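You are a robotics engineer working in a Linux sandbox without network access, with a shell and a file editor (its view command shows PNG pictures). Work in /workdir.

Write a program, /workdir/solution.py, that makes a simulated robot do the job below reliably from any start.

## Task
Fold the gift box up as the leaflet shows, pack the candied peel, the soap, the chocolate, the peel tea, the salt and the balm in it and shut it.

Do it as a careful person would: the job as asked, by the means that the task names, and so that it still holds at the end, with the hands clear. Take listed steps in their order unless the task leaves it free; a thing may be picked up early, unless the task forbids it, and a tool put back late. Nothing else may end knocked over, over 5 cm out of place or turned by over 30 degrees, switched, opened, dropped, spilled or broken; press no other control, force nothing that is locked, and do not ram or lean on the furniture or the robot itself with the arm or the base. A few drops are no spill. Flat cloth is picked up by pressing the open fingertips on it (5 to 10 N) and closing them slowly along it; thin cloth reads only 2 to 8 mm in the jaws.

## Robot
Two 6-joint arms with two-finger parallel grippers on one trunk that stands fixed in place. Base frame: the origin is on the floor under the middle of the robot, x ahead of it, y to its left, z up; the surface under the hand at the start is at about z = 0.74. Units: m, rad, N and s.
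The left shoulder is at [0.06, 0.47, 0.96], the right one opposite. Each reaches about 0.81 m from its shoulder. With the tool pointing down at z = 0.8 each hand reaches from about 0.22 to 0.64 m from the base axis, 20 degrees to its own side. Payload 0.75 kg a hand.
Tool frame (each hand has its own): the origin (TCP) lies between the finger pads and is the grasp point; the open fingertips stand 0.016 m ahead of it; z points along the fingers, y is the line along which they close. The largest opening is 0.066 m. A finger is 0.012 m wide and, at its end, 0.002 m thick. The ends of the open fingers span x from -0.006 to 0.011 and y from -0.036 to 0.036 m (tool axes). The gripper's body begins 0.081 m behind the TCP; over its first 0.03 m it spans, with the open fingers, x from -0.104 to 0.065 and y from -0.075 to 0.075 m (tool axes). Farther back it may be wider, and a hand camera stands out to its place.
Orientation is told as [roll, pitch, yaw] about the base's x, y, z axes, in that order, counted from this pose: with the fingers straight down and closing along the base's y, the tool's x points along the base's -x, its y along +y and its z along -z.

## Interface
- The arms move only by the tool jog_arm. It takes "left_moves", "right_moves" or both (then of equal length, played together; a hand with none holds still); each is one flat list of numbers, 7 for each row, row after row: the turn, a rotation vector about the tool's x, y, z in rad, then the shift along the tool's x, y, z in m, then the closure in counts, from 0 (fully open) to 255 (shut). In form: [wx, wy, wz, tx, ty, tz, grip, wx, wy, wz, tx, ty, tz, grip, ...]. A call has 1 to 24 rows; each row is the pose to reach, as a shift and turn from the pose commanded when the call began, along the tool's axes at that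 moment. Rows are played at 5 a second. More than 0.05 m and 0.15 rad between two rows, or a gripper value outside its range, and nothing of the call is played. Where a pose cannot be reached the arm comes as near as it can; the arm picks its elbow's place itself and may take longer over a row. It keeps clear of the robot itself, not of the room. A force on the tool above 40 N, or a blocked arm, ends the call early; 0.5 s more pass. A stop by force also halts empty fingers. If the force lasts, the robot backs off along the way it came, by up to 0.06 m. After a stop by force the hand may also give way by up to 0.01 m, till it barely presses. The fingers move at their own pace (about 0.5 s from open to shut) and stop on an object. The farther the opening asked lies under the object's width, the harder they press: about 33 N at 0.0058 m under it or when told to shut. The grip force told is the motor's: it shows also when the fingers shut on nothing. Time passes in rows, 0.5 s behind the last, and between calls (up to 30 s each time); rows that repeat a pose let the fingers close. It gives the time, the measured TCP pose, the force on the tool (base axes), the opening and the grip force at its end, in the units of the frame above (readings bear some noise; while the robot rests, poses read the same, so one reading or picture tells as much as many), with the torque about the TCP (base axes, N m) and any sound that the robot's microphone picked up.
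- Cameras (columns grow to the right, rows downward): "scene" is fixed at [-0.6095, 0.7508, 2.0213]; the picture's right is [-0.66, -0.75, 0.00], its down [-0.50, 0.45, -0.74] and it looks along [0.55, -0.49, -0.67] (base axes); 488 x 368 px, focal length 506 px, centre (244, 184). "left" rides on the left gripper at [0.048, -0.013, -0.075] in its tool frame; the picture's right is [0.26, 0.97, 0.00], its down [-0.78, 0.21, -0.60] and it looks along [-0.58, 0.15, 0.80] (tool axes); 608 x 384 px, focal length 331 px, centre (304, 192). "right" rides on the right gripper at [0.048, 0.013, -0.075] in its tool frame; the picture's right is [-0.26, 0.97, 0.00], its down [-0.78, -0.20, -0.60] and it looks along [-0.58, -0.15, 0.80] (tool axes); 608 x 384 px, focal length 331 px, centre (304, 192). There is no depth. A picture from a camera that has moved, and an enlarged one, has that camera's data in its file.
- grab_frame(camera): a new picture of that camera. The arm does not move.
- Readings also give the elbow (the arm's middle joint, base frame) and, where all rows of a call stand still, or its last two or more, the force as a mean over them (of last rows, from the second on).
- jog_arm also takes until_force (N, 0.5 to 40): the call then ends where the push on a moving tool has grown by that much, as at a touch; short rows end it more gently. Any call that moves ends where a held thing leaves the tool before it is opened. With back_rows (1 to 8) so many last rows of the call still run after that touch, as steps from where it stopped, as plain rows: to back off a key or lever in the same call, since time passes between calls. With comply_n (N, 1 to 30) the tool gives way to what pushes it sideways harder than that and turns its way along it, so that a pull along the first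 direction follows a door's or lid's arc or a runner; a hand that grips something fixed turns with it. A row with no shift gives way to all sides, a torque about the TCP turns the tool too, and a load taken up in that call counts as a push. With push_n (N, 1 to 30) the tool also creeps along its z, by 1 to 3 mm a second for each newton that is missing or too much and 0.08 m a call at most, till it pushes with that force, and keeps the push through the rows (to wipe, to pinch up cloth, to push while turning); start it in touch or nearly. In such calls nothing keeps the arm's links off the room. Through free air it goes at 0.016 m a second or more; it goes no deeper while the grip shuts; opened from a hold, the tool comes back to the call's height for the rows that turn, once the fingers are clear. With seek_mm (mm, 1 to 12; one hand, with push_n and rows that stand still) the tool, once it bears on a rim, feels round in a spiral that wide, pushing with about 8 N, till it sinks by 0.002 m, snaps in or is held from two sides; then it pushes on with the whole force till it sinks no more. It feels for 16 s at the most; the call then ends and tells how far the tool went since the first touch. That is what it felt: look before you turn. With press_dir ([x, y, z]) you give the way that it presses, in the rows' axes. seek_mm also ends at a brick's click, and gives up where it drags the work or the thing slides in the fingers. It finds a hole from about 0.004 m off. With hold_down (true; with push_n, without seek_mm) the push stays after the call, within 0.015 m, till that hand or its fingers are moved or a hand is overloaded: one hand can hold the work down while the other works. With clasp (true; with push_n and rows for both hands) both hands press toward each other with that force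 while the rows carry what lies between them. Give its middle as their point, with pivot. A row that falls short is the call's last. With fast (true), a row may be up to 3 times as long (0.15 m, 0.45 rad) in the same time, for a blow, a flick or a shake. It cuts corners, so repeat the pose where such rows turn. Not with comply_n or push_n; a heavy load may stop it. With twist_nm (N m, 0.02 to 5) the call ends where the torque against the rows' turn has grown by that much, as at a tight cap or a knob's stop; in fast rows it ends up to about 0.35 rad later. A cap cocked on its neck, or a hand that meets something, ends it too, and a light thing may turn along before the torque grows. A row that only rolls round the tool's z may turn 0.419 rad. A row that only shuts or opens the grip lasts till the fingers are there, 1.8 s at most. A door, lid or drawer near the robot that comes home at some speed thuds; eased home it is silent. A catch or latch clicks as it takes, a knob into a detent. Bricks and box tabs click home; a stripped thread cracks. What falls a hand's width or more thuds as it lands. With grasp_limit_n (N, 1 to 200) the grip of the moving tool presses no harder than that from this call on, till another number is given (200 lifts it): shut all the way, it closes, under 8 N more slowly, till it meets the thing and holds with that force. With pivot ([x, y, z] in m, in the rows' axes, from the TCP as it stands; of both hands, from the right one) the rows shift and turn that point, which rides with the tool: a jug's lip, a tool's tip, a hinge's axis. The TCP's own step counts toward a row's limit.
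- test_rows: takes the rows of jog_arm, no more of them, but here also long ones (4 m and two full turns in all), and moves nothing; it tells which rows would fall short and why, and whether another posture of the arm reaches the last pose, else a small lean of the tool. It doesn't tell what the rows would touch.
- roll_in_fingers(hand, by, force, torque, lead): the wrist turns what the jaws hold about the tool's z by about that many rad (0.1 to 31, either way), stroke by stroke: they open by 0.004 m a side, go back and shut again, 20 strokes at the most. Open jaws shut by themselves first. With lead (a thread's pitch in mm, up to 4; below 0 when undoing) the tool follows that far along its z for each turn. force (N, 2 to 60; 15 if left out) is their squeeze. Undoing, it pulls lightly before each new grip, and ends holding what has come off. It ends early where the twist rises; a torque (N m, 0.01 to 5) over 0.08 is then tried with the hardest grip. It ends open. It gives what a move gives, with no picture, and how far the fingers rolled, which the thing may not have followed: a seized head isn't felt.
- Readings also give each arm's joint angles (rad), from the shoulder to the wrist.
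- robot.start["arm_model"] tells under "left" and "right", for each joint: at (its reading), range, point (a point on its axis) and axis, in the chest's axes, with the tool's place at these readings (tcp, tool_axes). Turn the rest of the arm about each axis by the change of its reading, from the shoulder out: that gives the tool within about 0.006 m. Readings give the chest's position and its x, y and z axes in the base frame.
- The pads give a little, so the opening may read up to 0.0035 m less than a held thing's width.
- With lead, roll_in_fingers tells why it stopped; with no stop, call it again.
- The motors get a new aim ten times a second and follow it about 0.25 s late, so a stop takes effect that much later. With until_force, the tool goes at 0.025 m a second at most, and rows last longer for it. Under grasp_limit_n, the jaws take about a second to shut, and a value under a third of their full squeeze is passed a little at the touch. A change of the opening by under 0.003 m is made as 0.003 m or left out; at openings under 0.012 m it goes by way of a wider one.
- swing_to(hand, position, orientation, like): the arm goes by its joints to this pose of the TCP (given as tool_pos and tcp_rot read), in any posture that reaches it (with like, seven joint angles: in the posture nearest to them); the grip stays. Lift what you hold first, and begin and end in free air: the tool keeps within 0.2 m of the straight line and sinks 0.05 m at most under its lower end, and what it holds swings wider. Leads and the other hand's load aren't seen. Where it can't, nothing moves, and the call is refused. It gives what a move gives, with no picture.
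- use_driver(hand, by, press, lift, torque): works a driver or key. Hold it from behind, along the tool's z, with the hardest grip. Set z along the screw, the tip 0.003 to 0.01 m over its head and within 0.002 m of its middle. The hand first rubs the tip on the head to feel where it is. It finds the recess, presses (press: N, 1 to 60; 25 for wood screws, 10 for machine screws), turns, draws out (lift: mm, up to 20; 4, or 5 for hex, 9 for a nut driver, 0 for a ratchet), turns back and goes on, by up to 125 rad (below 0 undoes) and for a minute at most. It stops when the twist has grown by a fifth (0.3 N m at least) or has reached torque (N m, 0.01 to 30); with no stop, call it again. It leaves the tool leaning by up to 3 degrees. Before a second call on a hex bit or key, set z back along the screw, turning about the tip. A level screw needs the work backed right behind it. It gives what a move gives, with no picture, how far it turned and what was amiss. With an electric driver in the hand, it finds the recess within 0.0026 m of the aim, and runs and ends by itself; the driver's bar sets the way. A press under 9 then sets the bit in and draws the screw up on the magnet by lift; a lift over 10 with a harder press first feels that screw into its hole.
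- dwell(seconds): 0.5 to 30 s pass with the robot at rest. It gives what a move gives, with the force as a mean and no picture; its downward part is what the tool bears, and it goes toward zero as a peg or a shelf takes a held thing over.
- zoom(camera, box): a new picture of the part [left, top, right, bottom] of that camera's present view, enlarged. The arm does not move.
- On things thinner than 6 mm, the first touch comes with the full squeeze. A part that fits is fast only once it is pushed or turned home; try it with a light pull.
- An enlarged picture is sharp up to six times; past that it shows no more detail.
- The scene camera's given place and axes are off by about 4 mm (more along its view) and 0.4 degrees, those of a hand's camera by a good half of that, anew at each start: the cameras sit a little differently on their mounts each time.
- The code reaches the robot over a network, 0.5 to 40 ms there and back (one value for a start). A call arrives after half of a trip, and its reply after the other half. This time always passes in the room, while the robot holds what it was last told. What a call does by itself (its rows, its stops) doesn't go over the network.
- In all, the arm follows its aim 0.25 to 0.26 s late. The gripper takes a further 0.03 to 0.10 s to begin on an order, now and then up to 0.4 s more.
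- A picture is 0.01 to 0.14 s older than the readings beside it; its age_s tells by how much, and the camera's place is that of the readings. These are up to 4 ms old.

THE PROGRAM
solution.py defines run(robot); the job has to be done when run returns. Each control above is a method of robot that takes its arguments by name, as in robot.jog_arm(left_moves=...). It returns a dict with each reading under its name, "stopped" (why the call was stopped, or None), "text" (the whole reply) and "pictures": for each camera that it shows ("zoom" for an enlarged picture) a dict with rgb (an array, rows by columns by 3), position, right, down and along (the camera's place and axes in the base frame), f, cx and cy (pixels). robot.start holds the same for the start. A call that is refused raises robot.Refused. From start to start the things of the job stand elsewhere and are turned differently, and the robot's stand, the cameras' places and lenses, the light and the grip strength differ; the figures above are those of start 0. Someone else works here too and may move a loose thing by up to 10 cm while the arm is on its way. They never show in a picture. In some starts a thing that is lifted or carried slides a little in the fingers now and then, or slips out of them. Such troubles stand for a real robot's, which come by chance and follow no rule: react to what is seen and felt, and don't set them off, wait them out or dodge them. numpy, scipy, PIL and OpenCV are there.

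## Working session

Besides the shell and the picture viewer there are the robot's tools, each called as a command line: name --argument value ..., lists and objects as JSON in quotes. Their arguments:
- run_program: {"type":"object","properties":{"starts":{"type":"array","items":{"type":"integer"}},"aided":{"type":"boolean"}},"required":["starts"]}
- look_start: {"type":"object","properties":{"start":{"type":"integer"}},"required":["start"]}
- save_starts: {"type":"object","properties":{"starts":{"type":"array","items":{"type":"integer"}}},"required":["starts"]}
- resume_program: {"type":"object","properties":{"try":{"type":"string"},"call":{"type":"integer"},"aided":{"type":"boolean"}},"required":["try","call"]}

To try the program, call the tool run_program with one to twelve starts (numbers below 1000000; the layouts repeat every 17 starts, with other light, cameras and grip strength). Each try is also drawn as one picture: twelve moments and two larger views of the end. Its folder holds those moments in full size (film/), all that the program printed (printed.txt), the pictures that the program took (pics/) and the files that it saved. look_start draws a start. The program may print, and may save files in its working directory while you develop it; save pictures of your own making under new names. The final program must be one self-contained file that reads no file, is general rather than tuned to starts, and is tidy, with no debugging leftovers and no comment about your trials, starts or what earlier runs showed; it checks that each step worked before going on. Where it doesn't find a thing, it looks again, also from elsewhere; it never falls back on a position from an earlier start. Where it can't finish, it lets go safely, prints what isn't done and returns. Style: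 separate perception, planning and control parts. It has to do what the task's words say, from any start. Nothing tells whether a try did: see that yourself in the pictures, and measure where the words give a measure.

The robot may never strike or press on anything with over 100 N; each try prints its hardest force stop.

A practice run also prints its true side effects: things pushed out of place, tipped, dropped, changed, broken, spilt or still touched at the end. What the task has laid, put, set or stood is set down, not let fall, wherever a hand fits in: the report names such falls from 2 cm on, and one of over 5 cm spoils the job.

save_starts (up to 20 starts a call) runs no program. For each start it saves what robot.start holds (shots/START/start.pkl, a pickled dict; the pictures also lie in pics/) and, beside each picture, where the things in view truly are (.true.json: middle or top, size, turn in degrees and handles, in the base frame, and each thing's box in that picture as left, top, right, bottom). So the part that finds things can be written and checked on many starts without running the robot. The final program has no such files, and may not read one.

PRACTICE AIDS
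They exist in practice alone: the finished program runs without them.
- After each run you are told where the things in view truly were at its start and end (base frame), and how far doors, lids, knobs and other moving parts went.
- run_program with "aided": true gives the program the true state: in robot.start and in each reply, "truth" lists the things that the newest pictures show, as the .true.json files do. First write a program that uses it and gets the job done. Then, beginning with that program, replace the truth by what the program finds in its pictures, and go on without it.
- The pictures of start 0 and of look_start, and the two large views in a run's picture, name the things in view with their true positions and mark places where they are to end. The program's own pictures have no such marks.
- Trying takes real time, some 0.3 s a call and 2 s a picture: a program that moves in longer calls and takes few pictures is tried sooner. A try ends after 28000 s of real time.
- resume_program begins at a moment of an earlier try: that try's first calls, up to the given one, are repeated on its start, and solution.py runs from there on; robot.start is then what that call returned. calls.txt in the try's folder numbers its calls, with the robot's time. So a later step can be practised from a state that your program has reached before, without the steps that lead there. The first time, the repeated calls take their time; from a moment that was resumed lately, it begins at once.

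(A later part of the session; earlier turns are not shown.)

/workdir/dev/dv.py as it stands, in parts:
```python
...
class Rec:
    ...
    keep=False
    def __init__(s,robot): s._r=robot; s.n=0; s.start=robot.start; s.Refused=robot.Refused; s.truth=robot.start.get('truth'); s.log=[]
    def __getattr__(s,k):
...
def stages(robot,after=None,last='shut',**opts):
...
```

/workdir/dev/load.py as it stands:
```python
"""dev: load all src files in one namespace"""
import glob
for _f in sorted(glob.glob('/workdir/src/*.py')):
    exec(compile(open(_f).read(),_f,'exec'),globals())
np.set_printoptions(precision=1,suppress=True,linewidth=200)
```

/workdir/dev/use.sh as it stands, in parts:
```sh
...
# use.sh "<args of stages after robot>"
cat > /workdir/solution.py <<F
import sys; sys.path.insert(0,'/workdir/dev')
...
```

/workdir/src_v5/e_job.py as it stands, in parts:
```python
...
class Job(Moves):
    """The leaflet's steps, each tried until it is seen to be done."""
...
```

```bash
cd /workdir && cat > dev/unused.py <<'EOF'
import ast,re,collections
s=open('/workdir/solution.py').read()
t=ast.parse(s)
loads=collections.Counter()
for n in ast.walk(t):
    if isinstance(n,ast.Name) and isinstance(n.ctx,ast.Load): loads[n.id]+=1
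    if isinstance(n,ast.Attribute) and isinstance(n.ctx,ast.Load): loads['.'+n.attr]+=1
for n in t.body:
    if isinstance(n,(ast.FunctionDef,ast.ClassDef)) and not loads[n.name]: print('unused top',n.name)
    if isinstance(n,ast.Assign):
        for tg in n.targets:
            for m in ast.walk(tg):
                if isinstance(m,ast.Name) and not loads[m.id]: print('unused const',m.id)
    if isinstance(n,(ast.Import,ast.ImportFrom)):
        for a in n.names:
            if not loads[a.asname or a.name]: print('unused import',a.name)
    if isinstance(n,ast.ClassDef):
        for m in n.body:
            if isinstance(m,ast.FunctionDef) and not m.name.startswith('__') and not loads['.'+m.name]: print('unused method',n.name,m.name)
for n in ast.walk(t):
    if isinstance(n,ast.Attribute) and isinstance(n.ctx,ast.Store) and not loads['.'+n.attr]: print('unused attr',n.attr,n.lineno)
    if isinstance(n,ast.FunctionDef):
        ld={m.id for m in ast.walk(n) if isinstance(m,ast.Name) and isinstance(m.ctx,ast.Load)}
        st={m.id for m in ast.walk(n) if isinstance(m,ast.Name) and isinstance(m.ctx,ast.Store)}|{a.arg for a in n.args.args}
        for v in st-ld-{'_','self'}: print('unused local',n.name,v)
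# defaults never overridden
calls=collections.defaultdict(list)
for n in ast.walk(t):
    if isinstance(n,ast.Call):
        nm=n.func.attr if isinstance(n.func,ast.Attribute) else getattr(n.func,'id',None)
        calls[nm].append(n)
for n in ast.walk(t):
    if isinstance(n,ast.FunctionDef) and n.name!='__init__':
        args=[a.arg for a in n.args.args if a.arg!='self']
        for a in args[len(args)-len(n.args.defaults):] if n.args.defaults else []:
            i=args.index(a)
            if not any(len(c.args)>i or any(k.arg in (a,None) for k in c.keywords) or any(isinstance(x,ast.Starred) for x in c.args) for c in calls[n.name]): print('default never overridden',n.name,a)
            if calls[n.name] and all(len(c.args)>i or any(k.arg==a for k in c.keywords) for c in calls[n.name]): print('default never used',n.name,a)
        if n.args.vararg and not any(len(c.args)>len(args) for c in calls[n.name]): print('vararg unused',n.name)
EOF
python3 dev/unused.py; grep -n "\.force\b" solution.py; cat dev/ed.py; cat dev/use.sh; grep -n "squeeze\|\.force\|share(" dev/dv.py | head -20
```

```text
unused const WALL
unused top run
unused attr squeeze 911
default never used pose p
default never used finger_points side
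default never overridden in_front near
default never overridden _rim_points step
default never overridden fit_camera reaches
default never used fit_box slack
default never used follow_box names
default never used follow_box firm
default never overridden likely_cameras count
default never overridden hide near
vararg unused share
default never used travel width
default never used view_of distance
default never overridden take depth
default never overridden take width
default never overridden let_go depth
default never overridden square_side end
default never overridden fold_ear end
default never overridden tilt_lid_over end
default never overridden tuck_flap peak
910:        self.force = np.array(reply[self.hand + "_ft_force"])
1432:                self.stroke(name, plan.force + extra)
def sub(f,a,b,n=1):
    s=open(f).read(); assert s.count(a)>=1,(f,a)
    assert n is None or s.count(a)==n,(f,a,s.count(a))
    open(f,'w').write(s.replace(a,b))
def between(f,a,b,new):
    s=open(f).read(); i=s.index(a); j=s.index(b,i) if b else len(s); open(f,'w').write(s[:i]+new+s[j:])
G,P,C,D,J=['/workdir/src/'+n+'.py' for n in ('a_geometry','b_perception','c_control','d_planning','e_job')]
#!/bin/bash
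# use.sh "<args of stages after robot>"
cat > /workdir/solution.py <<F
import sys; sys.path.insert(0,'/workdir/dev')
from dv import *
def run(robot):
    stages(robot,$1)
F
61:            A=' '.join(f"{h[0].upper()} w={a.width*1000:.1f} sq={a.squeeze:.0f} F={np.linalg.norm(a.force):.0f} e={(a.tool[:3,3]-a.goal[:3,3])*1000}" for h,a in s.arms.items() if a.tool[2,3]<0.93)
70:        r=s.body.robot; s.sh=ag.share(); overlay(v,box,f'ov{r.n:04d}')
107:            open('track.txt','a').write(f"{r.n} {h[0]} q={np.round(a.aim,2).tolist()} d={np.round(d*1000).astype(int).tolist()} e={np.round((a.tool[:3,3]-a.goal[:3,3])*1000,1).tolist()} F={np.round(a.force).astype(int).tolist()} push={np.round(a.push).astype(int).tolist()} w={a.width*1000:.1f} | \n")
```

```bash
cd /workdir && for n in 220 222; do echo "== $n"; grep -n -B8 -A8 "slipped" runs/104_start$n/log.txt | sed -E 's/ (RS|LS|RBE|LBE|RFE|LFE|FW|WT|IW|RW|LW|FLAP|BW|LID)=[-0-9.]+//g; s/ +/ /g' | cut -c1-420; done
```

```text
== 220
173-[861] packed [('cand', [56.0, -23.0]), ('soap', [-56.0, -24.0])]: (359.8,-20.1,1.0) sh=0.95 | box [0.36, -0.019, 0.741] y1 t0
174-[865] glance chocolate far=[ 540.8 -206.8] near=[ 542.1 -207.2] true=[0.545, -0.204, 0.748]
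175-[875] picked: R w=41.6 sq=3 F=2 e=[-0.8 0.1 -1.2] | 
176-[879] down: R w=41.6 sq=3 F=3 e=[ 0. -1. 1.] | 
177-[885] packed [('choc', [3.0, 33.0]), ('cand', [56.0, -23.0]), ('soap', [-56.0, -24.0])]: (359.7,-19.9,1.0) sh=0.97 | box [0.36, -0.019, 0.741] y1 t0
178-[889] glance peel tea far=[ 293.8 -326.5] near=[ 294.2 -325.8] true=[0.298, -0.327, 0.749]
179-[901] picked: R w=45.0 sq=5 F=2 e=[ 0.1 -0.8 -1.3] | 
180- STOP 902 stopped in row 4 (right hand): the held thing left the tool; the commanded pose is now the
181:[906] MISSED the gift slipped out of the fingers: (359.7,-19.9,1.0) sh=0.97 | box [0.36, -0.019, 0.741] y1 t0
182-[912] packed [('cand', [55.0, -23.0]), ('choc', [3.0, 33.0]), ('soap', [-55.0, -24.0])]: (359.8,-19.8,1.0) sh=0.96 | box [0.36, -0.019, 0.741] y1 t0
183-[925] glance peel tea far=[ 295.2 -324.5] near=[ 295.2 -323.5] true=[0.299, -0.325, 0.749]
184-[934] picked: R w=45.0 sq=4 F=3 e=[ 1.2 0.4 -1. ] | 
185-[943] down: R w=45.2 sq=4 F=11 e=[-1.8 0.2 0.5] | 
186-[949] packed [('choc', [3.0, 33.0]), ('cand', [56.0, -23.0]), ('soap', [-55.0, -24.0]), ('peel', [56.0, 30.0])]: (359.7,-19.8,1.0) sh=0.96 | box [0.36, -0.019, 0.741] y1 t0
187-[953] glance salt far=[ 437.1 -394.8] near=[ 437.1 -394.5] true=[0.442, -0.394, 0.749]
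188-[961] picked: R w=45.0 sq=4 F=3 e=[-1.9 1.2 -1.9] | 
189-[970] down: R w=45.0 sq=4 F=8 e=[-0.1 -0.1 -0.1] | 
== 222
170-[855] packed [('cand', [58.0, -23.0])]: (360.0,-23.8,0.3) sh=0.96 | box [0.36, -0.027, 0.741] y-1 t0
171-[859] glance soap far=[ 449.6 -242.3] near=[ 450.4 -243.2] true=[0.449, -0.249, 0.749]
172-[867] picked: R w=39.7 sq=3 F=4 e=[-0.9 0.9 -1.3] | 
173-[872] down: R w=39.7 sq=3 F=6 e=[-1.2 -1.2 -0.5] | 
174-[878] packed [('soap', [-56.0, -23.0]), ('cand', [58.0, -23.0])]: (360.0,-23.7,0.4) sh=0.95 | box [0.36, -0.027, 0.741] y-1 t0
175-[882] glance chocolate far=[ 554.7 -243.6] near=[ 556.2 -241. ] true=[0.554, -0.25, 0.748]
176-[893] picked: R w=41.8 sq=3 F=3 e=[ 1.4 1. -1.3] | 
177- STOP 895 stopped in row 1 (right hand): the held thing left the tool; the commanded pose is now the
178:[897] MISSED the gift slipped out of the fingers: (360.0,-23.7,0.4) sh=0.95 | box [0.36, -0.027, 0.741] y-1 t0
179-[904] packed [('soap', [-56.0, -22.0]), ('cand', [57.0, -23.0])]: (359.9,-23.4,0.4) sh=0.95 | box [0.36, -0.027, 0.741] y-1 t0
180-[917] glance chocolate far=[ 550.5 -239.5] near=[ 552.7 -236.2] true=[0.55, -0.245, 0.748]
181-[926] picked: R w=41.5 sq=6 F=5 e=[ 1.4 -2.3 1. ] | 
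182-[934] down: R w=41.5 sq=6 F=3 e=[-0.7 -1.8 0.7] | 
183-[940] packed [('soap', [-56.0, -23.0]), ('cand', [57.0, -23.0]), ('choc', [-1.0, 30.0])]: (359.8,-23.5,0.3) sh=0.96 | box [0.36, -0.027, 0.741] y-1 t0
184-[944] glance peel tea far=[ 354.2 -363.5] near=[ 354. -362.9] true=[0.351, -0.367, 0.749]
185- STOP 947 stopped in row 3 (right hand): the force on the tool passed its limit at 43 N (the reading
186-[948] MISSED the right hand met something: (359.8,-23.5,0.3) sh=0.96 | box [0.36, -0.027, 0.741] y-1 t0
```

```bash
cd /workdir && sed -n 40,130p dev/dv.py | cut -c1-260; ls runs/104_start222 | grep -v "^ov" | head -30
```

```text
    robot.zoom(camera='scene',box=[int(max(u-w,0)),int(max(v-.75*w,0)),int(min(u+w,488)),int(min(v+.75*w,368))])
def setcam(i):
    c=pickle.load(open(f'/workdir/shots/{i}/start.pkl','rb'))['pictures']['scene']; pickle.dump(c,open('/workdir/dev/scene_cam.pkl','wb'))

def overlay(view,box,name=None):
    im=view.rgb.copy(); im[view.hidden>0]=im[view.hidden>0]//2+np.uint8([0,0,60])
    for n,F in box.frames().items():
        Q=in_front(apply(inverse(view.camera)@F,OUTLINES[n]))
        if len(Q)>2: cv2.polylines(im,[np.round(np.clip(view.pixels(Q),-3e4,3e4)*16).astype(np.int32)],True,(0,255,0),1,cv2.LINE_AA,4)
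    if name: Image.fromarray(im).save(name+'.png')
    return im
def bs(box): return f"({box.place[0]*1000:.1f},{box.place[1]*1000:.1f},{np.degrees(box.place[2]):.1f}) "+' '.join(f"{SHORT[n]}={np.degrees(a):.0f}" for n,a in box.angles.items() if abs(a)>0.02)
LOG=[]
def log(*a,show=False):
    t=' '.join(map(str,a)); open('log.txt','a').write(t+'\n')
    if t.startswith('FAILED'): print(t)
class DevJob(Job):
    verbose=False; watch=None; both=False; show=False
    def note(s,text):
        r=s.body.robot
        if text.startswith(' '):
            A=' '.join(f"{h[0].upper()} w={a.width*1000:.1f} sq={a.squeeze:.0f} F={np.linalg.norm(a.force):.0f} e={(a.tool[:3,3]-a.goal[:3,3])*1000}" for h,a in s.arms.items() if a.tool[2,3]<0.93)
            t=''
            if s.verbose:
                r.grab_frame(camera=s.watch or 'scene')
                if s.both: r.keep=True; [r.grab_frame(camera=c) for c in ('left','right','scene') if c!=(s.watch or 'scene')]; r.keep=False
                t=tr(r)
            log(f"[{r.n}] {text}: {A} | {t}",show=s.show); return
        log(f"[{r.n}] {text}: {bs(s.box)} sh={getattr(s,'sh',0):.2f} | {tr(r)}",show=s.show or 'MISS' in text)
    def note_fit(s,v,box,ag):
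        r=s.body.robot; s.sh=ag.share(); overlay(v,box,f'ov{r.n:04d}')
        if s.sh<0.75: log(f'[{r.n}] POOR FIT {s.sh:.2f} {bs(box)}',show=True)
    def note_gift(s,gift,seen):
        r=s.body.robot; T={t['name']:t for t in r.truth or []}; t=T.get(gift.name)
        log(f"[{r.n}] glance {gift.name} far={gift.foot[:2]*1000} near={seen.foot[:2]*1000 if seen else None} true={t and t['centre']}")
_look=Body.look
def _saving_look(s,hand):
    v=_look(s,hand); r=s.robot
    if isinstance(r,Rec) and r.n>50: pickle.dump(dict(view=v.__dict__|dict(warmth=None,tint=None,hidden=v.hidden>0),truth=r.truth),open(f'view{r.n:04d}.pkl','wb'))
    return v
Body.look=_saving_look
def load_view(path):
    d=pickle.load(open(path,'rb')); v=View.__new__(View); v.__dict__.update(d['view']); v.hidden=v.hidden.astype(np.float32)
    v.balance(getattr(v,'cast',0.0))
    return v,d['truth']
def save(name,J):
    B=J.body; r=B.robot; B.robot=None; B.reply={k:v for k,v in B.reply.items() if k!='pictures'}
    pickle.dump((r.n,dict(B=B,box=J.box,firm=J.firm)),open(name+'.pkl','wb')); B.robot=r; log('CKPT',name,r.n,tr(r),show=True)
def again(path,robot):
    robot=Rec(robot); S=resume(path,robot); S['B'].__dict__.setdefault('clicks',0); J=DevJob(S['B']); J.box=S['box']; J.firm=S.get('firm',()); return J
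STAGES=['get_bearings','fold_sides','square_sides','fold_ears','fold_front','crease_lid','raise_back_wall','pack','shut']
def stages(robot,after=None,last='shut',**opts):
    J=again(after,robot) if after else DevJob(Body(Rec(robot))); J.__dict__.update(opts)
    first=STAGES.index(after.split('/')[1])+1 if after else 0
    try:
        for n in STAGES[first:STAGES.index(last)+1]:
            if 'loud' in opts: J.verbose=n in opts['loud']
            getattr(J,n)(); save(n,J)
    except (Failed,robot.Refused) as why: log('FAILED',J.body.robot.n,why,show=True)
    return J

_play=Body.play
def _watched_play(s,plan):
    ok=_play(s,plan); r=s.robot
    if isinstance(r,Rec):
        for h in plan:
            a=s.arms[h]; d=a.q-a.aim
            open('track.txt','a').write(f"{r.n} {h[0]} q={np.round(a.aim,2).tolist()} d={np.round(d*1000).astype(int).tolist()} e={np.round((a.tool[:3,3]-a.goal[:3,3])*1000,1).tolist()} F={np.round(a.force).astype(int).tolist()} push={np.round(a.push).astype(i
    return ok
Body.play=_watched_play

def load_pic(png):
    d=json.load(open(png[:-4]+'.json')); d={k:(np.array(v) if isinstance(v,list) else v) for k,v in d.items()}; d['rgb']=np.array(Image.open(png).convert('RGB')); return d
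def adopt(run,robot,n,box,firm=()):
    """state for resuming a run of the built file"""
    import glob
    robot=Rec(robot); robot.n=n; r=dict(robot.dwell(seconds=0.5)); r['pictures']={h:robot.grab_frame(camera=h)['pictures'][h] for h in HANDS}; robot.start=r
    J=DevJob(Body(robot)); f=f'/workdir/runs/{run}/cal.pkl'
    if os.path.exists(f): cal=pickle.load(open(f,'rb'))
    else:
        fs=sorted(glob.glob(f'/workdir/runs/{run}/pics/*.png'),key=lambda f:int(os.path.basename(f).split('_')[0])); fs=[x for x in fs if not os.path.basename(x).startswith('000')][:14]
        views=[]; cal={}
        for h in HANDS:
            a=J.arms[h]; vs=[View(load_pic(x),h,a.told_mount,OPEN,a.errors) for x in fs if h in os.path.basename(x)]
            cal[h]=colour_cast(vs); [v.balance(cal[h]) for v in vs]; views+=vs
        cal['e']={h:e.values for h,e in calibrate_on_blank(views)[0].items()}
        with suppress(OSError): pickle.dump(cal,open(f,'wb'))
    for h in HANDS: J.arms[h].cast=cal[h]; J.arms[h].errors=ArmErrors(h,cal['e'][h]); J.arms[h].grip=J.arms[h].width if J.arms[h].width>0.002 else 0.0; J.arms[h].lift=0.0022
    J.box=box; J.firm=firm; return J
def mk(x,y,yaw=0,**a): return Box([x,y,rad(yaw)],{LONG[k]:rad(v) for k,v in a.items()})
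calls.txt
crease_lid.pkl
film
film.png
fold_ears.pkl
fold_front.pkl
fold_sides.pkl
get_bearings.pkl
log.txt
pack.pkl
pics
printed.txt
raise_back_wall.pkl
shut.pkl
solution.py
square_sides.pkl
track.txt
view0064.pkl
view0094.pkl
view0112.pkl
view0129.pkl
view0143.pkl
view0172.pkl
view0190.pkl
view0209.pkl
view0231.pkl
view0256.pkl
view0277.pkl
view0305.pkl
view0325.pkl
```

```bash
cd /workdir && sed -n '184,200p' runs/104_start222/log.txt | sed -E 's/ (RS|LS|RBE|LBE|RFE|LFE|FW|WT|IW|RW|LW|FLAP|BW|LID)=[-0-9.]+//g; s/ +/ /g' | cut -c1-420; grep -E "^(89[3-7]|94[0-9]|95[0-9]) " runs/104_start222/track.txt | cut -c1-200; grep -E "^ *(89[3-7]|94[3-9])\b" runs/104_start222/calls.txt | cut -c1-250; cat runs/104_start222/printed.txt | head; echo; grep -l "left the tool" runs/*/log.txt | wc -l; grep -l "slipped" runs/*/log.txt
```

```text
[944] glance peel tea far=[ 354.2 -363.5] near=[ 354. -362.9] true=[0.351, -0.367, 0.749]
 STOP 947 stopped in row 3 (right hand): the force on the tool passed its limit at 43 N (the reading
[948] MISSED the right hand met something: (359.8,-23.5,0.3) sh=0.96 | box [0.36, -0.027, 0.741] y-1 t0
[955] packed [('cand', [57.0, -23.0]), ('soap', [-56.0, -22.0]), ('choc', [-0.0, 30.0])]: (359.8,-23.5,0.4) sh=0.95 | box [0.36, -0.027, 0.741] y-1 t0
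[968] glance peel tea far=[ 341.7 -411.2] near=[ 341.4 -410.1] true=[0.338, -0.415, 0.749]
[977] picked: R w=45.0 sq=4 F=2 e=[-2.5 -0.4 -2.3] | 
[985] down: R w=45.0 sq=5 F=4 e=[-0.8 2.2 2.2] | 
[991] packed [('peel', [58.0, 30.0]), ('soap', [-56.0, -22.0]), ('cand', [57.0, -24.0]), ('choc', [-0.0, 30.0])]: (359.9,-23.7,0.4) sh=0.94 | box [0.36, -0.027, 0.741] y-1 t0
[995] glance salt far=[ 454.3 -359.1] near=[ 453.9 -358.8] true=[0.451, -0.364, 0.749]
[1007] picked: R w=45.3 sq=4 F=2 e=[-0.8 -0.7 -0.2] | 
[1014] down: R w=45.3 sq=4 F=3 e=[0.9 0.4 0.1] | 
[1020] packed [('peel', [58.0, 30.0]), ('salt', [-55.0, 29.0]), ('soap', [-55.0, -26.0]), ('cand', [57.0, -24.0]), ('choc', [-0.0, 30.0])]: (358.3,-21.2,-0.7) sh=0.94 | box [0.358, -0.024, 0.741] y-2 t0
[1024] glance balm far=[ 548.2 -328.7] near=[ 548.8 -328.8] true=[0.546, -0.335, 0.748]
[1033] picked: R w=43.4 sq=3 F=3 e=[2.8 0.3 0.6] | 
[1041] down: R w=43.4 sq=4 F=3 e=[ 0.7 2.3 -0.5] | 
[1047] packed [('salt', [-55.0, 29.0]), ('peel', [58.0, 30.0]), ('balm', [0.0, -21.0]), ('cand', [57.0, -24.0]), ('soap', [-56.0, -26.0]), ('choc', [-1.0, 30.0])]: (358.2,-21.0,-0.8) sh=0.97 | box [0.358, -0.024, 0.741] y-2 t0
CKPT pack 1047 box [0.358, -0.024, 0.741] y-2 t0
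893 r q=[0.55, 0.95, 1.09, -0.38, 1.18, 1.76] d=[3, 7, -8, -4, -1, -6] e=[1.4, 1.0, -1.3] F=[3, 1, 0] push=[0, 0, 0] w=41.8 | 
894 r q=[0.55, 0.83, 1.06, -0.36, 1.32, 1.71] d=[3, 5, -10, 0, 7, -5] e=[0.3, 1.5, 0.4] F=[3, 2, -3] push=[0, 0, 0] w=38.1 | 
896 r q=[1.11, 0.79, 1.13, -0.35, 1.13, 1.23] d=[2, 1, 9, 6, -2, 1] e=[-3.1, -1.5, -4.1] F=[7, 13, -3] push=[0, 0, 0] w=0.0 | 
897 r q=[1.11, 0.87, 1.16, -0.37, 1.03, 1.27] d=[2, 1, 10, 3, -3, 2] e=[-2.4, -2.3, -3.5] F=[0, 0, 3] push=[0, 0, 0] w=0.0 | 
941 r q=[0.45, -0.03, 2.36, -0.24, 0.69, 0.78] d=[1, -6, 1, 3, -1, -7] e=[0.6, 1.0, 1.5] F=[6, 3, -2] push=[0, 0, 0] w=65.7 | 
942 r q=[0.45, 0.05, 2.39, -0.27, 0.58, 0.82] d=[1, 7, 1, 4, -7, -8] e=[-0.4, 0.5, -2.5] F=[2, 1, 2] push=[0, 0, 0] w=65.7 | 
946 r q=[0.42, 0.23, 2.38, -0.35, 0.42, 0.89] d=[-4, 4, -3, 10, 1, -15] e=[0.7, -0.6, -0.8] F=[-5, -1, 3] push=[0, 0, 0] w=65.7 | 
948 r q=[0.42, 0.27, 2.37, -0.44, 0.37, 0.97] d=[0, 0, 0, -2, 0, 0] e=[-0.0, -0.2, -0.2] F=[0, -1, 4] push=[0, 0, 0] w=65.4 | 
949 r q=[0.42, 0.27, 2.37, -0.44, 0.37, 0.97] d=[0, 0, 0, 0, 0, 0] e=[-0.0, -0.1, -0.3] F=[-1, -1, 5] push=[0, 0, 0] w=65.4 | 
950 r q=[0.44, 0.13, 2.38, -0.33, 0.5, 0.87] d=[-4, 0, 7, 7, 1, -8] e=[-2.3, -1.9, -1.5] F=[5, 2, -5] push=[0, 0, 0] w=65.7 | 
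951 r q=[0.43, -0.0, 2.33, -0.26, 0.67, 0.78] d=[-4, 0, 6, 4, -9, -4] e=[-1.2, -0.7, -1.6] F=[-1, -2, -5] push=[0, 0, 0] w=65.7 | 
953 r q=[0.98, 0.37, 1.38, -0.03, 1.47, -0.26] d=[4, 1, -8, 0, 5, 2] e=[-1.1, 1.8, 1.1] F=[-5, -8, -2] push=[0, 0, 0] w=65.7 | 
956 r q=[0.56, 0.01, 1.99, -0.04, 1.23, -0.26] d=[8, -8, -1, -2, 10, 4] e=[-2.1, 1.8, 3.8] F=[6, 4, 0] push=[0, 0, 0] w=65.7 | 
959 r q=[0.42, 0.06, 1.93, -0.04, 1.24, -0.25] d=[4, -4, 8, -2, 3, 5] e=[-3.2, -0.2, -0.9] F=[-6, -2, -2] push=[0, 0, 0] w=65.7 | 
893 1423.6 s jog_arm
894 1425.1 s jog_arm
895 1426.6 s jog_arm
896 1428.9 s jog_arm
897 1430.0 s jog_arm
943 1483.5 s dwell
944 1483.5 s grab_frame
945 1484.3 s jog_arm
946 1485.4 s jog_arm
947 1486.8 s jog_arm
948 1487.5 s jog_arm
949 1488.8 s jog_arm

41
runs/104_start220/log.txt
runs/104_start222/log.txt
```

```bash
cd /workdir && for f in $(grep -l "glance\|picked" runs/*/log.txt); do m=$(awk '/glance|picked/{p=1} /CKPT pack/{p=0} p&&/MISSED|STOP/' $f | sed -E 's/: \(.*//; s/\[[0-9]+\] //; s/stopped in row [0-9]+ \(right hand\)://' | cut -c1-70 | tr '\n' ';'); echo "$(dirname $f | cut -d/ -f2) $m"; done; sed -n 1,38p dev/dv.py | cut -c1-240
```

```text
073_start11 
075_start15 
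075_start3 
087_start6 
088_start100 MISSED the right hand cannot reach [0.4 0.  0.8];MISSED the right hand cannot reach [0.4 0.  0.8];MISSED the right hand cannot reach [0.4 0.  0.8];MISSED the right hand cannot reach [0.4 0.  0.8];MISSED the right hand cannot reach [0.4 0.  0.8];MISSED the candied peel is not in the fingers;MISSED the right hand cannot reach [0.4 0.  0.8];MISSED the right hand cannot reach [0.4 0.  0.8];MISSED the right hand cannot reach [0.4 0.  0.8];MISSED the right hand cannot reach [0.4 0.  0.8];MISSED the right hand cannot reach [0.4 0.  0.8];MISSED the right hand cannot reach [0.4 0.  0.8];MISSED the right hand cannot reach [0.4 0.  0.8];MISSED the right hand cannot reach [0.4 0.  0.8];MISSED the right hand cannot reach [0.4 0.  0.8];MISSED the right hand cannot reach [0.4 0.  0.8];MISSED the right hand cannot reach [0.4 0.  0.8];MISSED the right hand cannot reach [0.4 0.  0.8];MISSED the right hand cannot reach [0.4 0.  0.8];MISSED the right hand cannot reach [0.4 0.  0.8];MISSED the right hand cannot reach [0.4 0.  0.8];MISSED the right hand cannot reach [0.4 0.  0.8];MISSED the right hand cannot reach [0.4 0.  0.8];MISSED the right hand cannot reach [0.4 0.  0.8];
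088_start101 MISSED the right hand cannot reach [0.5 0.  0.8];MISSED the right hand cannot reach [0.5 0.  0.8];MISSED the right hand cannot reach [0.5 0.  0.8];MISSED the right hand cannot reach [0.5 0.  0.8];MISSED the right hand cannot reach [0.5 0.  0.8];MISSED the right hand cannot reach [0.5 0.  0.8];MISSED the right hand cannot reach [0.5 0.  0.8];MISSED the right hand cannot reach [0.5 0.  0.8];MISSED the right hand cannot reach [0.5 0.  0.8];MISSED the right hand cannot reach [0.5 0.  0.8];MISSED the right hand cannot reach [0.5 0.  0.8];MISSED the right hand cannot reach [0.5 0.  0.8];MISSED the right hand cannot reach [0.5 0.  0.8];MISSED the right hand cannot reach [0.5 0.  0.8];MISSED the right hand cannot reach [0.5 0.  0.8];MISSED the right hand cannot reach [0.5 0.  0.8];MISSED the right hand cannot reach [0.5 0.  0.8];MISSED the right hand cannot reach [0.5 0.  0.8];MISSED the right hand cannot reach [0.5 0.  0.8];MISSED the right hand cannot reach [0.5 0.  0.8];MISSED the right hand cannot reach [0.5 0.  0.8];MISSED the right hand cannot reach [0.5 0.  0.8];MISSED the right hand cannot reach [0.5 0.  0.8];MISSED the right hand cannot reach [0.5 0.  0.8];
088_start102 MISSED the right hand cannot reach [0.4 0.  0.8];MISSED the right hand cannot reach [0.4 0.  0.8];MISSED the right hand cannot reach [0.4 0.  0.8];MISSED the right hand cannot reach [0.4 0.  0.8];MISSED the right hand cannot reach [0.4 0.  0.8];MISSED the right hand cannot reach [0.4 0.  0.8];MISSED the right hand cannot reach [0.4 0.  0.8];MISSED the right hand cannot reach [0.4 0.  0.8];MISSED the right hand cannot reach [0.4 0.  0.8];MISSED the right hand cannot reach [0.4 0.  0.8];MISSED the right hand cannot reach [0.4 0.  0.8];MISSED the right hand cannot reach [0.4 0.  0.8];MISSED the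 right hand cannot reach [0.4 0.  0.8];MISSED the right hand cannot reach [0.4 0.  0.8];MISSED the right hand cannot reach [0.4 0.  0.8];MISSED the right hand cannot reach [0.4 0.  0.8];MISSED the right hand cannot reach [0.4 0.  0.8];MISSED the right hand cannot reach [0.4 0.  0.8];MISSED the right hand cannot reach [0.4 0.  0.8];MISSED the right hand cannot reach [0.4 0.  0.8];MISSED the right hand cannot reach [0.4 0.  0.8];MISSED the right hand cannot reach [0.4 0.  0.8];MISSED the right hand cannot reach [0.4 0.  0.8];MISSED the right hand cannot reach [0.4 0.  0.8];
088_start103 MISSED the right hand cannot reach [0.5 0.  0.8];MISSED the right hand cannot reach [0.5 0.  0.8];MISSED the right hand cannot reach [0.5 0.  0.8];MISSED the right hand cannot reach [0.5 0.  0.8];MISSED the right hand cannot reach [0.5 0.  0.8];MISSED the right hand cannot reach [0.5 0.  0.8];MISSED the right hand cannot reach [0.5 0.  0.8];MISSED the right hand cannot reach [0.5 0.  0.8];MISSED the right hand cannot reach [0.5 0.  0.8];MISSED the right hand cannot reach [0.5 0.  0.8];MISSED the right hand cannot reach [0.5 0.  0.8];MISSED the right hand cannot reach [0.5 0.  0.8];MISSED the right hand cannot reach [0.5 0.  0.8];MISSED the right hand cannot reach [0.5 0.  0.8];MISSED the right hand cannot reach [0.5 0.  0.8];MISSED the right hand cannot reach [0.5 0.  0.8];MISSED the right hand cannot reach [0.5 0.  0.8];MISSED the right hand cannot reach [0.5 0.  0.8];MISSED the candied peel is not in the fingers;MISSED the right hand cannot reach [0.5 0.  0.8];MISSED the right hand cannot reach [0.5 0.  0.8];MISSED the right hand cannot reach [0.5 0.  0.8];MISSED the right hand cannot reach [0.5 0.  0.8];MISSED the right hand cannot reach [0.5 0.  0.8];
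088_start104 MISSED the right hand cannot reach [ 0.5 -0.   0.8];MISSED the right hand cannot reach [ 0.5 -0.   0.8];MISSED the right hand cannot reach [ 0.5 -0.   0.8];MISSED the right hand cannot reach [ 0.5 -0.   0.8];MISSED the right hand cannot reach [ 0.5 -0.   0.8];MISSED the right hand cannot reach [ 0.5 -0.   0.8];MISSED the right hand cannot reach [ 0.5 -0.   0.8];MISSED the right hand cannot reach [ 0.5 -0.   0.8];MISSED the right hand cannot reach [ 0.5 -0.   0.8];MISSED the right hand cannot reach [ 0.5 -0.   0.8];MISSED the right hand cannot reach [ 0.5 -0.   0.8];MISSED the right hand cannot reach [ 0.5 -0.   0.8];MISSED the right hand cannot reach [ 0.5 -0.   0.8];MISSED the right hand cannot reach [ 0.5 -0.   0.8];MISSED the right hand cannot reach [ 0.5 -0.   0.8];MISSED the right hand cannot reach [ 0.5 -0.   0.8];MISSED the right hand cannot reach [ 0.5 -0.   0.8];MISSED the right hand cannot reach [ 0.5 -0.   0.8];MISSED the right hand cannot reach [ 0.5 -0.   0.8];MISSED the right hand cannot reach [ 0.5 -0.   0.8];MISSED the right hand cannot reach [ 0.5 -0.   0.8];MISSED the right hand cannot reach [ 0.5 -0.   0.8];MISSED the right hand cannot reach [ 0.5 -0.   0.8];MISSED the right hand cannot reach [ 0.5 -0.   0.8];
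088_start105 MISSED the right hand cannot reach [0.5 0.  0.8];MISSED the candied peel is not in the fingers;MISSED the right hand cannot reach [0.5 0.  0.8];MISSED the right hand cannot reach [0.5 0.  0.8];MISSED the right hand cannot reach [0.5 0.  0.8];MISSED the right hand cannot reach [0.5 0.  0.8];MISSED the right hand cannot reach [0.5 0.  0.8];MISSED the right hand cannot reach [0.5 0.  0.8];MISSED the right hand cannot reach [0.5 0.  0.8];MISSED the candied peel is no longer where it was;MISSED the right hand cannot reach [0.5 0.  0.8];MISSED the right hand cannot reach [0.5 0.  0.8];MISSED the right hand cannot reach [0.5 0.  0.8];MISSED the right hand cannot reach [0.5 0.  0.8];MISSED the right hand cannot reach [0.5 0.  0.8];MISSED the right hand cannot reach [0.5 0.  0.8];MISSED the right hand cannot reach [0.5 0.  0.8];MISSED the right hand cannot reach [0.5 0.  0.8];MISSED the right hand cannot reach [0.5 0.  0.8];MISSED the right hand cannot reach [0.5 0.  0.8];MISSED the right hand cannot reach [0.5 0.  0.8];MISSED the right hand cannot reach [0.5 0.  0.8];MISSED the right hand cannot reach [0.5 0.  0.8];MISSED the right hand cannot reach [0.5 0.  0.8];
088_start106 MISSED the right hand cannot reach [0.5 0.1 0.8];MISSED the right hand cannot reach [0.5 0.1 0.8];MISSED the candied peel is not in the fingers;MISSED the right hand cannot reach [0.5 0.1 0.8];MISSED the right hand cannot reach [0.5 0.1 0.8];MISSED the right hand cannot reach [0.5 0.1 0.8];MISSED the right hand cannot reach [0.5 0.1 0.8];MISSED the right hand cannot reach [0.5 0.1 0.8];MISSED the right hand cannot reach [0.5 0.1 0.8];MISSED the right hand cannot reach [0.5 0.1 0.8];MISSED the right hand cannot reach [0.5 0.1 0.8];MISSED the right hand cannot reach [0.5 0.1 0.8];MISSED the right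 hand cannot reach [0.5 0.1 0.8];MISSED the right hand cannot reach [0.5 0.1 0.8];MISSED the right hand cannot reach [0.5 0.1 0.8];MISSED the right hand cannot reach [0.5 0.1 0.8];MISSED the right hand cannot reach [0.5 0.1 0.8];MISSED the right hand cannot reach [0.5 0.1 0.8];MISSED the right hand cannot reach [0.5 0.1 0.8];MISSED the right hand cannot reach [0.5 0.1 0.8];MISSED the right hand cannot reach [0.5 0.1 0.8];MISSED the right hand cannot reach [0.5 0.1 0.8];MISSED the right hand cannot reach [0.5 0.1 0.8];MISSED the right hand cannot reach [0.5 0.1 0.8];
088_start110 MISSED the right hand cannot reach [0.5 0.1 0.8];MISSED the right hand cannot reach [0.5 0.1 0.8];MISSED the right hand cannot reach [0.5 0.1 0.8];MISSED the right hand cannot reach [0.5 0.1 0.8];MISSED the right hand cannot reach [0.5 0.1 0.8];MISSED the right hand cannot reach [0.5 0.1 0.8];MISSED the right hand cannot reach [0.5 0.1 0.8];MISSED the right hand cannot reach [0.5 0.1 0.8];MISSED the right hand cannot reach [0.5 0.1 0.8];MISSED the right hand cannot reach [0.5 0.1 0.8];MISSED the right hand cannot reach [0.5 0.1 0.8];MISSED the right hand cannot reach [0.5 0.1 0.8];MISSED the right hand cannot reach [0.5 0.1 0.8];MISSED the right hand cannot reach [0.5 0.1 0.8];MISSED the right hand cannot reach [0.5 0.1 0.8];MISSED the right hand cannot reach [0.5 0.1 0.8];MISSED the right hand cannot reach [0.5 0.1 0.8];MISSED the right hand cannot reach [0.5 0.1 0.8];MISSED the right hand cannot reach [0.5 0.1 0.8];MISSED the right hand cannot reach [0.5 0.1 0.8];MISSED the right hand cannot reach [0.5 0.1 0.8];MISSED the right hand cannot reach [0.5 0.1 0.8];MISSED the right hand cannot reach [0.5 0.1 0.8];MISSED the right hand cannot reach [0.5 0.1 0.8];
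089_start107 
089_start108 
089_start109 
089_start110 MISSED the salt is not in the fingers;
089_start111 
089_start112 
089_start113 MISSED the candied peel is not in the fingers;
089_start114 
093_start200 
095_start206 MISSED the chocolate is no longer where it was;
095_start207 MISSED the chocolate is no longer where it was;MISSED the chocolate is no longer where it was;MISSED the chocolate is no longer where it was;MISSED the chocolate is no longer where it was;MISSED the chocolate is no longer where it was;MISSED the chocolate is no longer where it was;MISSED the chocolate is no longer where it was;MISSED the chocolate is no longer where it was;MISSED the chocolate is no longer where it was;MISSED the chocolate is no longer where it was;MISSED the chocolate is no longer where it was;MISSED the chocolate is no longer where it was;MISSED the chocolate is no longer where it was;MISSED the chocolate is no longer where it was;MISSED the chocolate is no longer where it was;MISSED the chocolate is no longer where it was;MISSED the chocolate is no longer where it was;MISSED the chocolate is no longer where it was;MISSED the chocolate is no longer where it was;MISSED the chocolate is no longer where it was;MISSED the chocolate is no longer where it was;MISSED the chocolate is no longer where it was;
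095_start211 MISSED the candied peel is no longer where it was;
098_start205 
098_start207 
098_start208 
098_start211 
098_start212 MISSED the chocolate is not in the fingers;
098_start213 
104_start214 
104_start215 
104_start216 
104_start217 
104_start218 
104_start219 
104_start220   STOP 902  the held thing left the tool; the commanded pose is now th;MISSED the gift slipped out of the fingers;
104_start221 
104_start222   STOP 895  the held thing left the tool; the commanded pose is now th;MISSED the gift slipped out of the fingers;  STOP 947  the force on the tool passed its limit at 43 N (the readin;MISSED the right hand met something;
104_start223 
from load import *
import pickle,os,json
from PIL import Image
class Rec:
    """counts calls, keeps last truth"""
    keep=False
    def __init__(s,robot): s._r=robot; s.n=0; s.start=robot.start; s.Refused=robot.Refused; s.truth=robot.start.get('truth'); s.log=[]
    def __getattr__(s,k):
        f=getattr(s._r,k)
        def g(**kw):
            s.n+=1; r=f(**kw)
            if r.get('truth'):
                new={t['name']:t for t in r['truth']}
                if s.keep and s.truth: new={**{t['name']:t for t in s.truth},**new}
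                s.truth=list(new.values())
            if r.get('stopped'): log('  STOP',s.n,r['stopped'][:90],show='left the tool' not in r['stopped'])
            for key in r:
                if k in ('jog_arm','swing_to') and not re.match(r'(clock|left_|right_|chest|heard|stopped|stops so|truth|text|pictures|\w+ joints allow)',key): log('  TEXT',s.n,key[:40],str(r[key])[:150],show=True)
            if r.get('heard'): log('  SOUND',s.n,r['heard'],show=True)
            return r
        return g
SHORT={'right side':'RS','left side':'LS','right back ear':'RBE','left back ear':'LBE','right front ear':'RFE','left front ear':'LFE','front wall':'FW','wall top':'WT','inner wall':'IW','back wall':'BW','lid':'LID','right lid wing':'RW','le
LONG={v:k for k,v in SHORT.items()}
def tr(robot,allp=False):
    if not robot.truth: return ''
    d={t['name']:t for t in robot.truth}; b=d.get('gift box')
    o=f"box {b['centre']} y{b['yaw']:.0f} t{b['tilt']} " if b else ''
    return o+' '.join(f"{SHORT[n]}={d['gift box '+n]['now']:g}" for n in SHORT if 'gift box '+n in d and (allp or abs(d['gift box '+n]['now'])>0.6))
def ckpt(name,robot,state):
    import copy
    B=state['B']; r=B.robot; B.robot=None; rep=B.reply; B.reply={k:v for k,v in rep.items() if k!='pictures'}
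    pickle.dump((robot.n,state),open(name+'.pkl','wb')); B.robot=r; print('CKPT',name,robot.n)
def resume(path,robot):
    n,state=pickle.load(open('/workdir/runs/'+path+'.pkl','rb')); robot.n=n; state['B'].robot=robot
    for a in state['B'].arms.values(): a.__dict__.setdefault('adrift',False); a.__dict__.setdefault('cast',0.0); a.__dict__.setdefault('wanted',a.ordered)
    return state
def snap(robot,P,half=0.1):
    c=pickle.load(open('/workdir/dev/scene_cam.pkl','rb')) if 'pictures' not in robot.start or 'scene' not in robot.start['pictures'] else robot.start['pictures']['scene']
```

```bash
cd /workdir && grep CKPT runs/104_start214/log.txt | cut -c1-40 && cat > solution.py <<'EOF'
import sys; sys.path.insert(0,'/workdir/dev')
from dv import *
done=set(); _g=Job.glance
def glance(s,gift,T):
    seen=_g(s,gift,T)
    if gift.name in done: return seen
    done.add(gift.name)
    return seen._replace(foot=seen.foot+0.033*T[:3,1])
Job.glance=glance
def run(robot):
    stages(robot,'104_start214/raise_back_wall','pack')
EOF
```

```text
CKPT get_bearings 50 box [0.428, 0.044, 
CKPT fold_sides 248 box [0.349, 0.206, 0
CKPT square_sides 311 box [0.361, 0.211,
CKPT fold_ears 412 box [0.355, 0.214, 0.
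CKPT fold_front 568 box [0.361, 0.029, 0
CKPT crease_lid 790 box [0.41, 0.009, 0.
CKPT raise_back_wall 853 box [0.354, -0.
CKPT pack 1050 box [0.353, -0.022, 0.741
CKPT shut 1086 box [0.353, -0.025, 0.741
```

resume_program --try "104_start214" --call 853 --aided true

```text
start 214: the program ran to its end; ended at 1878 s after 472 calls; force stops 4, the hardest at 48 N; side effects: none; picture: runs/105_start214/film.png
truly, at the start (base frame, m): gift box middle [0.428, 0.044, 0.741], turned -16.0 degrees; candied peel middle [0.308, -0.198, 0.749], turned -66.0 degrees; gift box inside top [0.428, 0.045, 0.743], turned -16.0 degrees; soap middle [0.424, -0.257, 0.749], turned -59.0 degrees; chocolate middle [0.573, -0.305, 0.748], turned -68.0 degrees; peel tea middle [0.324, -0.322, 0.749], turned -48.0 degrees; salt middle [0.442, -0.396, 0.749], turned -65.0 degrees; balm middle [0.574, -0.399, 0.748], turned -69.0 degrees; gift box left front ear middle [0.279, -0.026, 0.741], turned to -0.0 degrees (shut 90.0, open 0.0); gift box left side middle [0.309, 0.078, 0.741], turned to 0.0 degrees (shut 90.0, open 0.0); gift box front wall middle [0.398, -0.062, 0.741], turned to -0.0 degrees (shut 90.0, open 0.0); gift box wall top middle [0.389, -0.091, 0.741], turned to -0.0 degrees (shut 90.0, open 0.0); gift box inner wall middle [0.381, -0.12, 0.741], turned to -0.0 degrees (shut 90.0, open 0.0); gift box left back ear middle [0.338, 0.181, 0.741], turned to 0.0 degrees (shut 90.0, open 0.0); gift box back wall middle [0.458, 0.149, 0.741], turned to -0.0 degrees (shut 90.0, open 0.0); gift box right front ear middle [0.518, -0.094, 0.741], turned to -0.0 degrees (shut 90.0, open 0.0)
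truly, at the end (base frame, m): gift box middle [0.352, -0.021, 0.741], turned 0.0 degrees; candied peel middle [0.41, -0.046, 0.752], turned -179.0 degrees; gift box inside top [0.352, -0.019, 0.743], turned 0.0 degrees; soap middle [0.295, -0.05, 0.752], turned 2.0 degrees; chocolate middle [0.351, 0.01, 0.751], turned 0.0 degrees; peel tea middle [0.411, 0.01, 0.752], turned -107.0 degrees; salt middle [0.297, 0.007, 0.752], turned -75.0 degrees; balm middle [0.355, -0.043, 0.751], turned -76.0 degrees; gift box wall top middle [0.352, -0.099, 0.797], turned to 81.6 degrees (shut 90.0, open 0.0); gift box lid flap middle [0.352, 0.19, 0.918], turned to 59.5 degrees (shut 90.0, open 0.0); gift box left front ear middle [0.284, -0.099, 0.77], turned to 89.6 degrees (shut 90.0, open 0.0); gift box inner wall middle [0.352, -0.096, 0.77], turned to 97.5 degrees (shut 90.0, open 0.0); gift box front wall middle [0.352, -0.103, 0.769], turned to 89.5 degrees (shut 90.0, open 0.0); gift box left side middle [0.255, -0.021, 0.769], turned to 88.8 degrees (shut 90.0, open 0.0); gift box right front ear middle [0.419, -0.099, 0.77], turned to 89.6 degrees (shut 90.0, open 0.0); gift box left back ear middle [0.284, 0.06, 0.77], turned to 85.2 degrees (shut 90.0, open 0.0)
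truly, parts that move: gift box left front ear turns from 90 (shut) to 0 (open) degrees: -0 at the start, -24.7 to 154.8 on the way, 89.6 at the end; gift box left side turns from 90 (shut) to 0 (open) degrees: 0 at the start, 0 to 146.6 on the way, 88.8 at the end; gift box front wall turns from 90 (shut) to 0 (open) degrees: -0 at the start, -3.4 to 90.6 on the way, 89.5 at the end; gift box wall top turns from 90 (shut) to 0 (open) degrees: -0 at the start, -0.2 to 83.1 on the way, 81.6 at the end; gift box inner wall turns from 90 (shut) to 0 (open) degrees: -0 at the start, -0 to 130.4 on the way, 97.5 at the end; gift box left back ear turns from 90 (shut) to 0 (open) degrees: 0 at the start, -25 to 154.7 on the way, 85.2 at the end; gift box back wall turns from 90 (shut) to 0 (open) degrees: -0 at the start, -1.3 to 90.5 on the way, 41.2 at the end; gift box right front ear turns from 90 (shut) to 0 (open) degrees: -0 at the start, -40.3 to 149.8 on the way, 89.6 at the end
```

```bash
cd /workdir && sed -E 's/ (RS|LS|RBE|LBE|RFE|LFE|FW|WT|IW|RW|LW|FLAP|BW|LID)=[-0-9.]+//g; s/ +/ /g' runs/105_start214/log.txt | grep -v "packed\|down:" | cut -c1-130; python3 - <<'EOF'
import re
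L=open('/workdir/runs/105_start214/log.txt').read()
gl=[int(x) for x in re.findall(r'\[(\d+)\] glance',L)]
T={int(l.split()[0]):l for l in open('/workdir/runs/105_start214/track.txt')}
for g in gl:
    print(g,' | '.join(f"{n} ez={eval(re.search(r'e=(.*?]) ',T[n])[1])[2]} F={re.search(r'F=(.*?]) ',T[n])[1].replace(' ','')}" for n in range(g+1,g+7) if n in T))
EOF
```

```text
[867] glance candied peel far=[ 312.2 -197.6] near=[ 313.1 -198.4] true=[0.308, -0.198, 0.749]
 STOP 873 stopped in row 2 (right hand): the force on the tool passed its limit at 48 N (the reading
[874] MISSED the right hand met something: (359.4,-20.4,0.6) sh=0.97 | box [0.354, -0.021, 0.741] y0 t0
[903] glance candied peel far=[ 315.9 -194.9] near=[ 316.5 -195. ] true=[0.311, -0.195, 0.749]
[910] picked: R w=41.5 sq=4 F=1 e=[0.7 1.3 1.4] | 
[929] glance soap far=[ 427.4 -256.4] near=[ 427.9 -254.4] true=[0.424, -0.257, 0.749]
 STOP 934 stopped in row 2 (right hand): the force on the tool passed its limit at 47 N (the reading
[935] MISSED the right hand met something: (359.4,-20.3,0.6) sh=0.93 | box [0.354, -0.021, 0.741] y0 t0
[967] glance soap far=[ 428.4 -256.6] near=[ 428.5 -254.8] true=[0.424, -0.257, 0.749]
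[979] picked: R w=39.7 sq=2 F=8 e=[ 1.3 -0.8 0.9] | 
[997] glance chocolate far=[ 574.9 -304.5] near=[ 574.9 -303.6] true=[0.573, -0.305, 0.748]
[1007] picked: R w=25.2 sq=5 F=27 e=[32.4 -7.5 37.8] | 
[1007] MISSED the chocolate is not in the fingers: (358.5,-21.9,1.4) sh=0.95 | box [0.353, -0.023, 0.741] y1 t0
[1038] glance chocolate far=[ 588. -300.7] near=[ 588.1 -300.1] true=[0.586, -0.301, 0.748]
[1049] picked: R w=51.9 sq=3 F=6 e=[-1.4 0.2 -1.2] | 
[1061] glance chocolate far=[ 520. -300.] near=[ 522.6 -298.2] true=[0.519, -0.3, 0.748]
[1069] picked: R w=41.8 sq=3 F=4 e=[ 0.6 -0.8 -1.4] | 
[1087] glance peel tea far=[ 328.1 -320.8] near=[ 327.7 -320.7] true=[0.324, -0.322, 0.749]
 STOP 1094 stopped in row 3 (right hand): the force on the tool passed its limit at 40 N (the reading
[1095] MISSED the right hand met something: (358.4,-22.5,1.4) sh=0.97 | box [0.353, -0.023, 0.741] y1 t0
[1127] glance peel tea far=[ 330.8 -319.7] near=[ 330.6 -320.4] true=[0.326, -0.321, 0.749]
[1137] picked: R w=45.5 sq=5 F=3 e=[-0.9 0.8 -0.8] | 
[1156] glance salt far=[ 445.7 -394.7] near=[ 445.5 -394.7] true=[0.442, -0.396, 0.749]
 STOP 1164 stopped in row 2 (right hand): the force on the tool passed its limit at 44 N (the reading
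[1165] MISSED the right hand met something: (358.3,-22.4,1.4) sh=0.94 | box [0.353, -0.023, 0.741] y1 t0
[1194] glance salt far=[ 453.7 -393.6] near=[ 453.8 -393.1] true=[0.45, -0.395, 0.749]
[1206] picked: R w=45.2 sq=4 F=7 e=[-1.6 -0.4 -1.5] | 
[1223] glance balm far=[ 576.6 -397.6] near=[ 577.3 -398. ] true=[0.574, -0.399, 0.748]
[1235] picked: R w=48.7 sq=3 F=30 e=[28.7 -1.2 36.2] | 
[1235] MISSED the balm is not in the fingers: (356.7,-19.8,0.1) sh=0.96 | box [0.352, -0.02, 0.741] y0 t0
[1279] glance balm far=[ 587.9 -400.9] near=[ 588.2 -399.6] true=[0.586, -0.402, 0.748]
[1288] picked: R w=43.2 sq=5 F=8 e=[1. 0.3 0.4] | 
[1302] glance balm far=[ 520. -390.] near=[ 522.8 -390.6] true=[0.52, -0.392, 0.748]
[1310] picked: R w=43.5 sq=3 F=4 e=[ 1.1 0.2 -0.7] | 
CKPT pack 1325 box [0.352, -0.021, 0.741] y0 t0
867 869 ez=0.3 F=[1,1,3] | 870 ez=-1.7 F=[-3,-4,2] | 871 ez=-2.4 F=[-1,-1,-5] | 872 ez=9.7 F=[-6,-7,28]
903 905 ez=-0.3 F=[-1,-1,3] | 906 ez=-0.3 F=[-5,-4,3] | 907 ez=1.9 F=[1,1,3] | 908 ez=-0.3 F=[2,2,2] | 909 ez=0.5 F=[-4,-2,-1]
929 931 ez=0.6 F=[-7,-4,2] | 932 ez=12.9 F=[-8,-4,23] | 933 ez=21.3 F=[-6,0,37] | 935 ez=0.3 F=[2,1,3]
967 969 ez=0.1 F=[1,1,3] | 970 ez=0.6 F=[-6,-4,1] | 971 ez=-0.8 F=[4,4,-1] | 972 ez=-2.1 F=[2,0,-4] | 973 ez=0.9 F=[-6,-5,2]
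997 999 ez=-0.5 F=[-8,-4,4] | 1000 ez=-0.2 F=[-7,-4,3] | 1001 ez=-0.1 F=[-4,-2,2] | 1002 ez=12.1 F=[-7,-4,12] | 1003 ez=18.8 F=[2,0,16]
1038 1040 ez=1.9 F=[-8,-3,2] | 1041 ez=2.5 F=[-3,-2,2] | 1042 ez=-1.3 F=[5,2,-2] | 1043 ez=0.0 F=[-4,-3,-1] | 1044 ez=1.0 F=[-7,-2,4]
1061 1063 ez=-0.0 F=[-7,-3,3] | 1064 ez=0.7 F=[-4,-2,2] | 1065 ez=-2.1 F=[3,1,0] | 1066 ez=-3.5 F=[-3,-1,-3] | 1067 ez=-2.2 F=[-4,-2,-1]
1087 1089 ez=-2.9 F=[-3,-4,3] | 1090 ez=0.0 F=[0,-1,-5] | 1091 ez=0.7 F=[1,1,4] | 1092 ez=-2.1 F=[1,0,4] | 1093 ez=-2.2 F=[0,-2,-6]
1127 1129 ez=-0.3 F=[-5,-2,3] | 1130 ez=-0.4 F=[-5,-2,2] | 1131 ez=-0.5 F=[3,3,-3] | 1132 ez=0.4 F=[5,4,-4] | 1133 ez=0.2 F=[-5,-4,2]
1156 1158 ez=0.4 F=[-5,-3,2] | 1159 ez=-1.6 F=[4,1,-1] | 1160 ez=-1.3 F=[2,1,-4] | 1161 ez=1.7 F=[-6,-3,2] | 1162 ez=0.8 F=[1,0,2]
1194 1196 ez=0.6 F=[-5,-2,3] | 1197 ez=-2.7 F=[4,0,-2] | 1198 ez=0.4 F=[1,1,-4] | 1199 ez=0.3 F=[3,0,1] | 1200 ez=0.4 F=[-2,1,2]
1223 1225 ez=-0.8 F=[2,0,3] | 1226 ez=-2.6 F=[7,1,-2] | 1227 ez=-2.4 F=[3,1,-4] | 1228 ez=0.1 F=[-7,-1,2] | 1229 ez=-0.1 F=[5,0,0]
1279 1281 ez=1.1 F=[-8,0,2] | 1282 ez=1.0 F=[-4,0,3] | 1283 ez=-3.3 F=[7,1,-2] | 1284 ez=-2.1 F=[-5,-1,-1] | 1285 ez=-2.1 F=[9,1,-4]
1302 1304 ez=-0.4 F=[-8,-1,2] | 1305 ez=1.7 F=[0,0,3] | 1306 ez=-0.6 F=[4,0,1] | 1307 ez=-0.8 F=[-3,-1,-1] | 1308 ez=0.2 F=[-4,-1,0]
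```

```bash
cd /workdir && python3 - <<'EOF'
import re,glob,numpy as np
out=[]
for d in sorted(glob.glob('runs/089*')+glob.glob('runs/09[358]*')+glob.glob('runs/104*')):
    try: L=open(d+'/log.txt').read(); T={int(l.split()[0]):l for l in open(d+'/track.txt')}
    except OSError: continue
    for g,p in re.findall(r'\[(\d+)\] glance[^\n]*\n\[(\d+)\]\s+picked',L):
        ez=[eval(re.search(r'e=(.*?]) ',T[n])[1])[2] for n in range(int(g)+2,int(p)) if n in T]
        out.append((max(ez),d,g))
out.sort(reverse=True); print(len(out),out[:8])
EOF
```

```text
189 [(6.3, 'runs/098_start212', '1053'), (4.1, 'runs/104_start215', '926'), (3.6, 'runs/098_start212', '924'), (3.6, 'runs/089_start110', '219'), (3.3, 'runs/104_start217', '981'), (3.1, 'runs/104_start215', '901'), (3.1, 'runs/098_start212', '1078'), (2.9, 'runs/104_start222', '917')]
```

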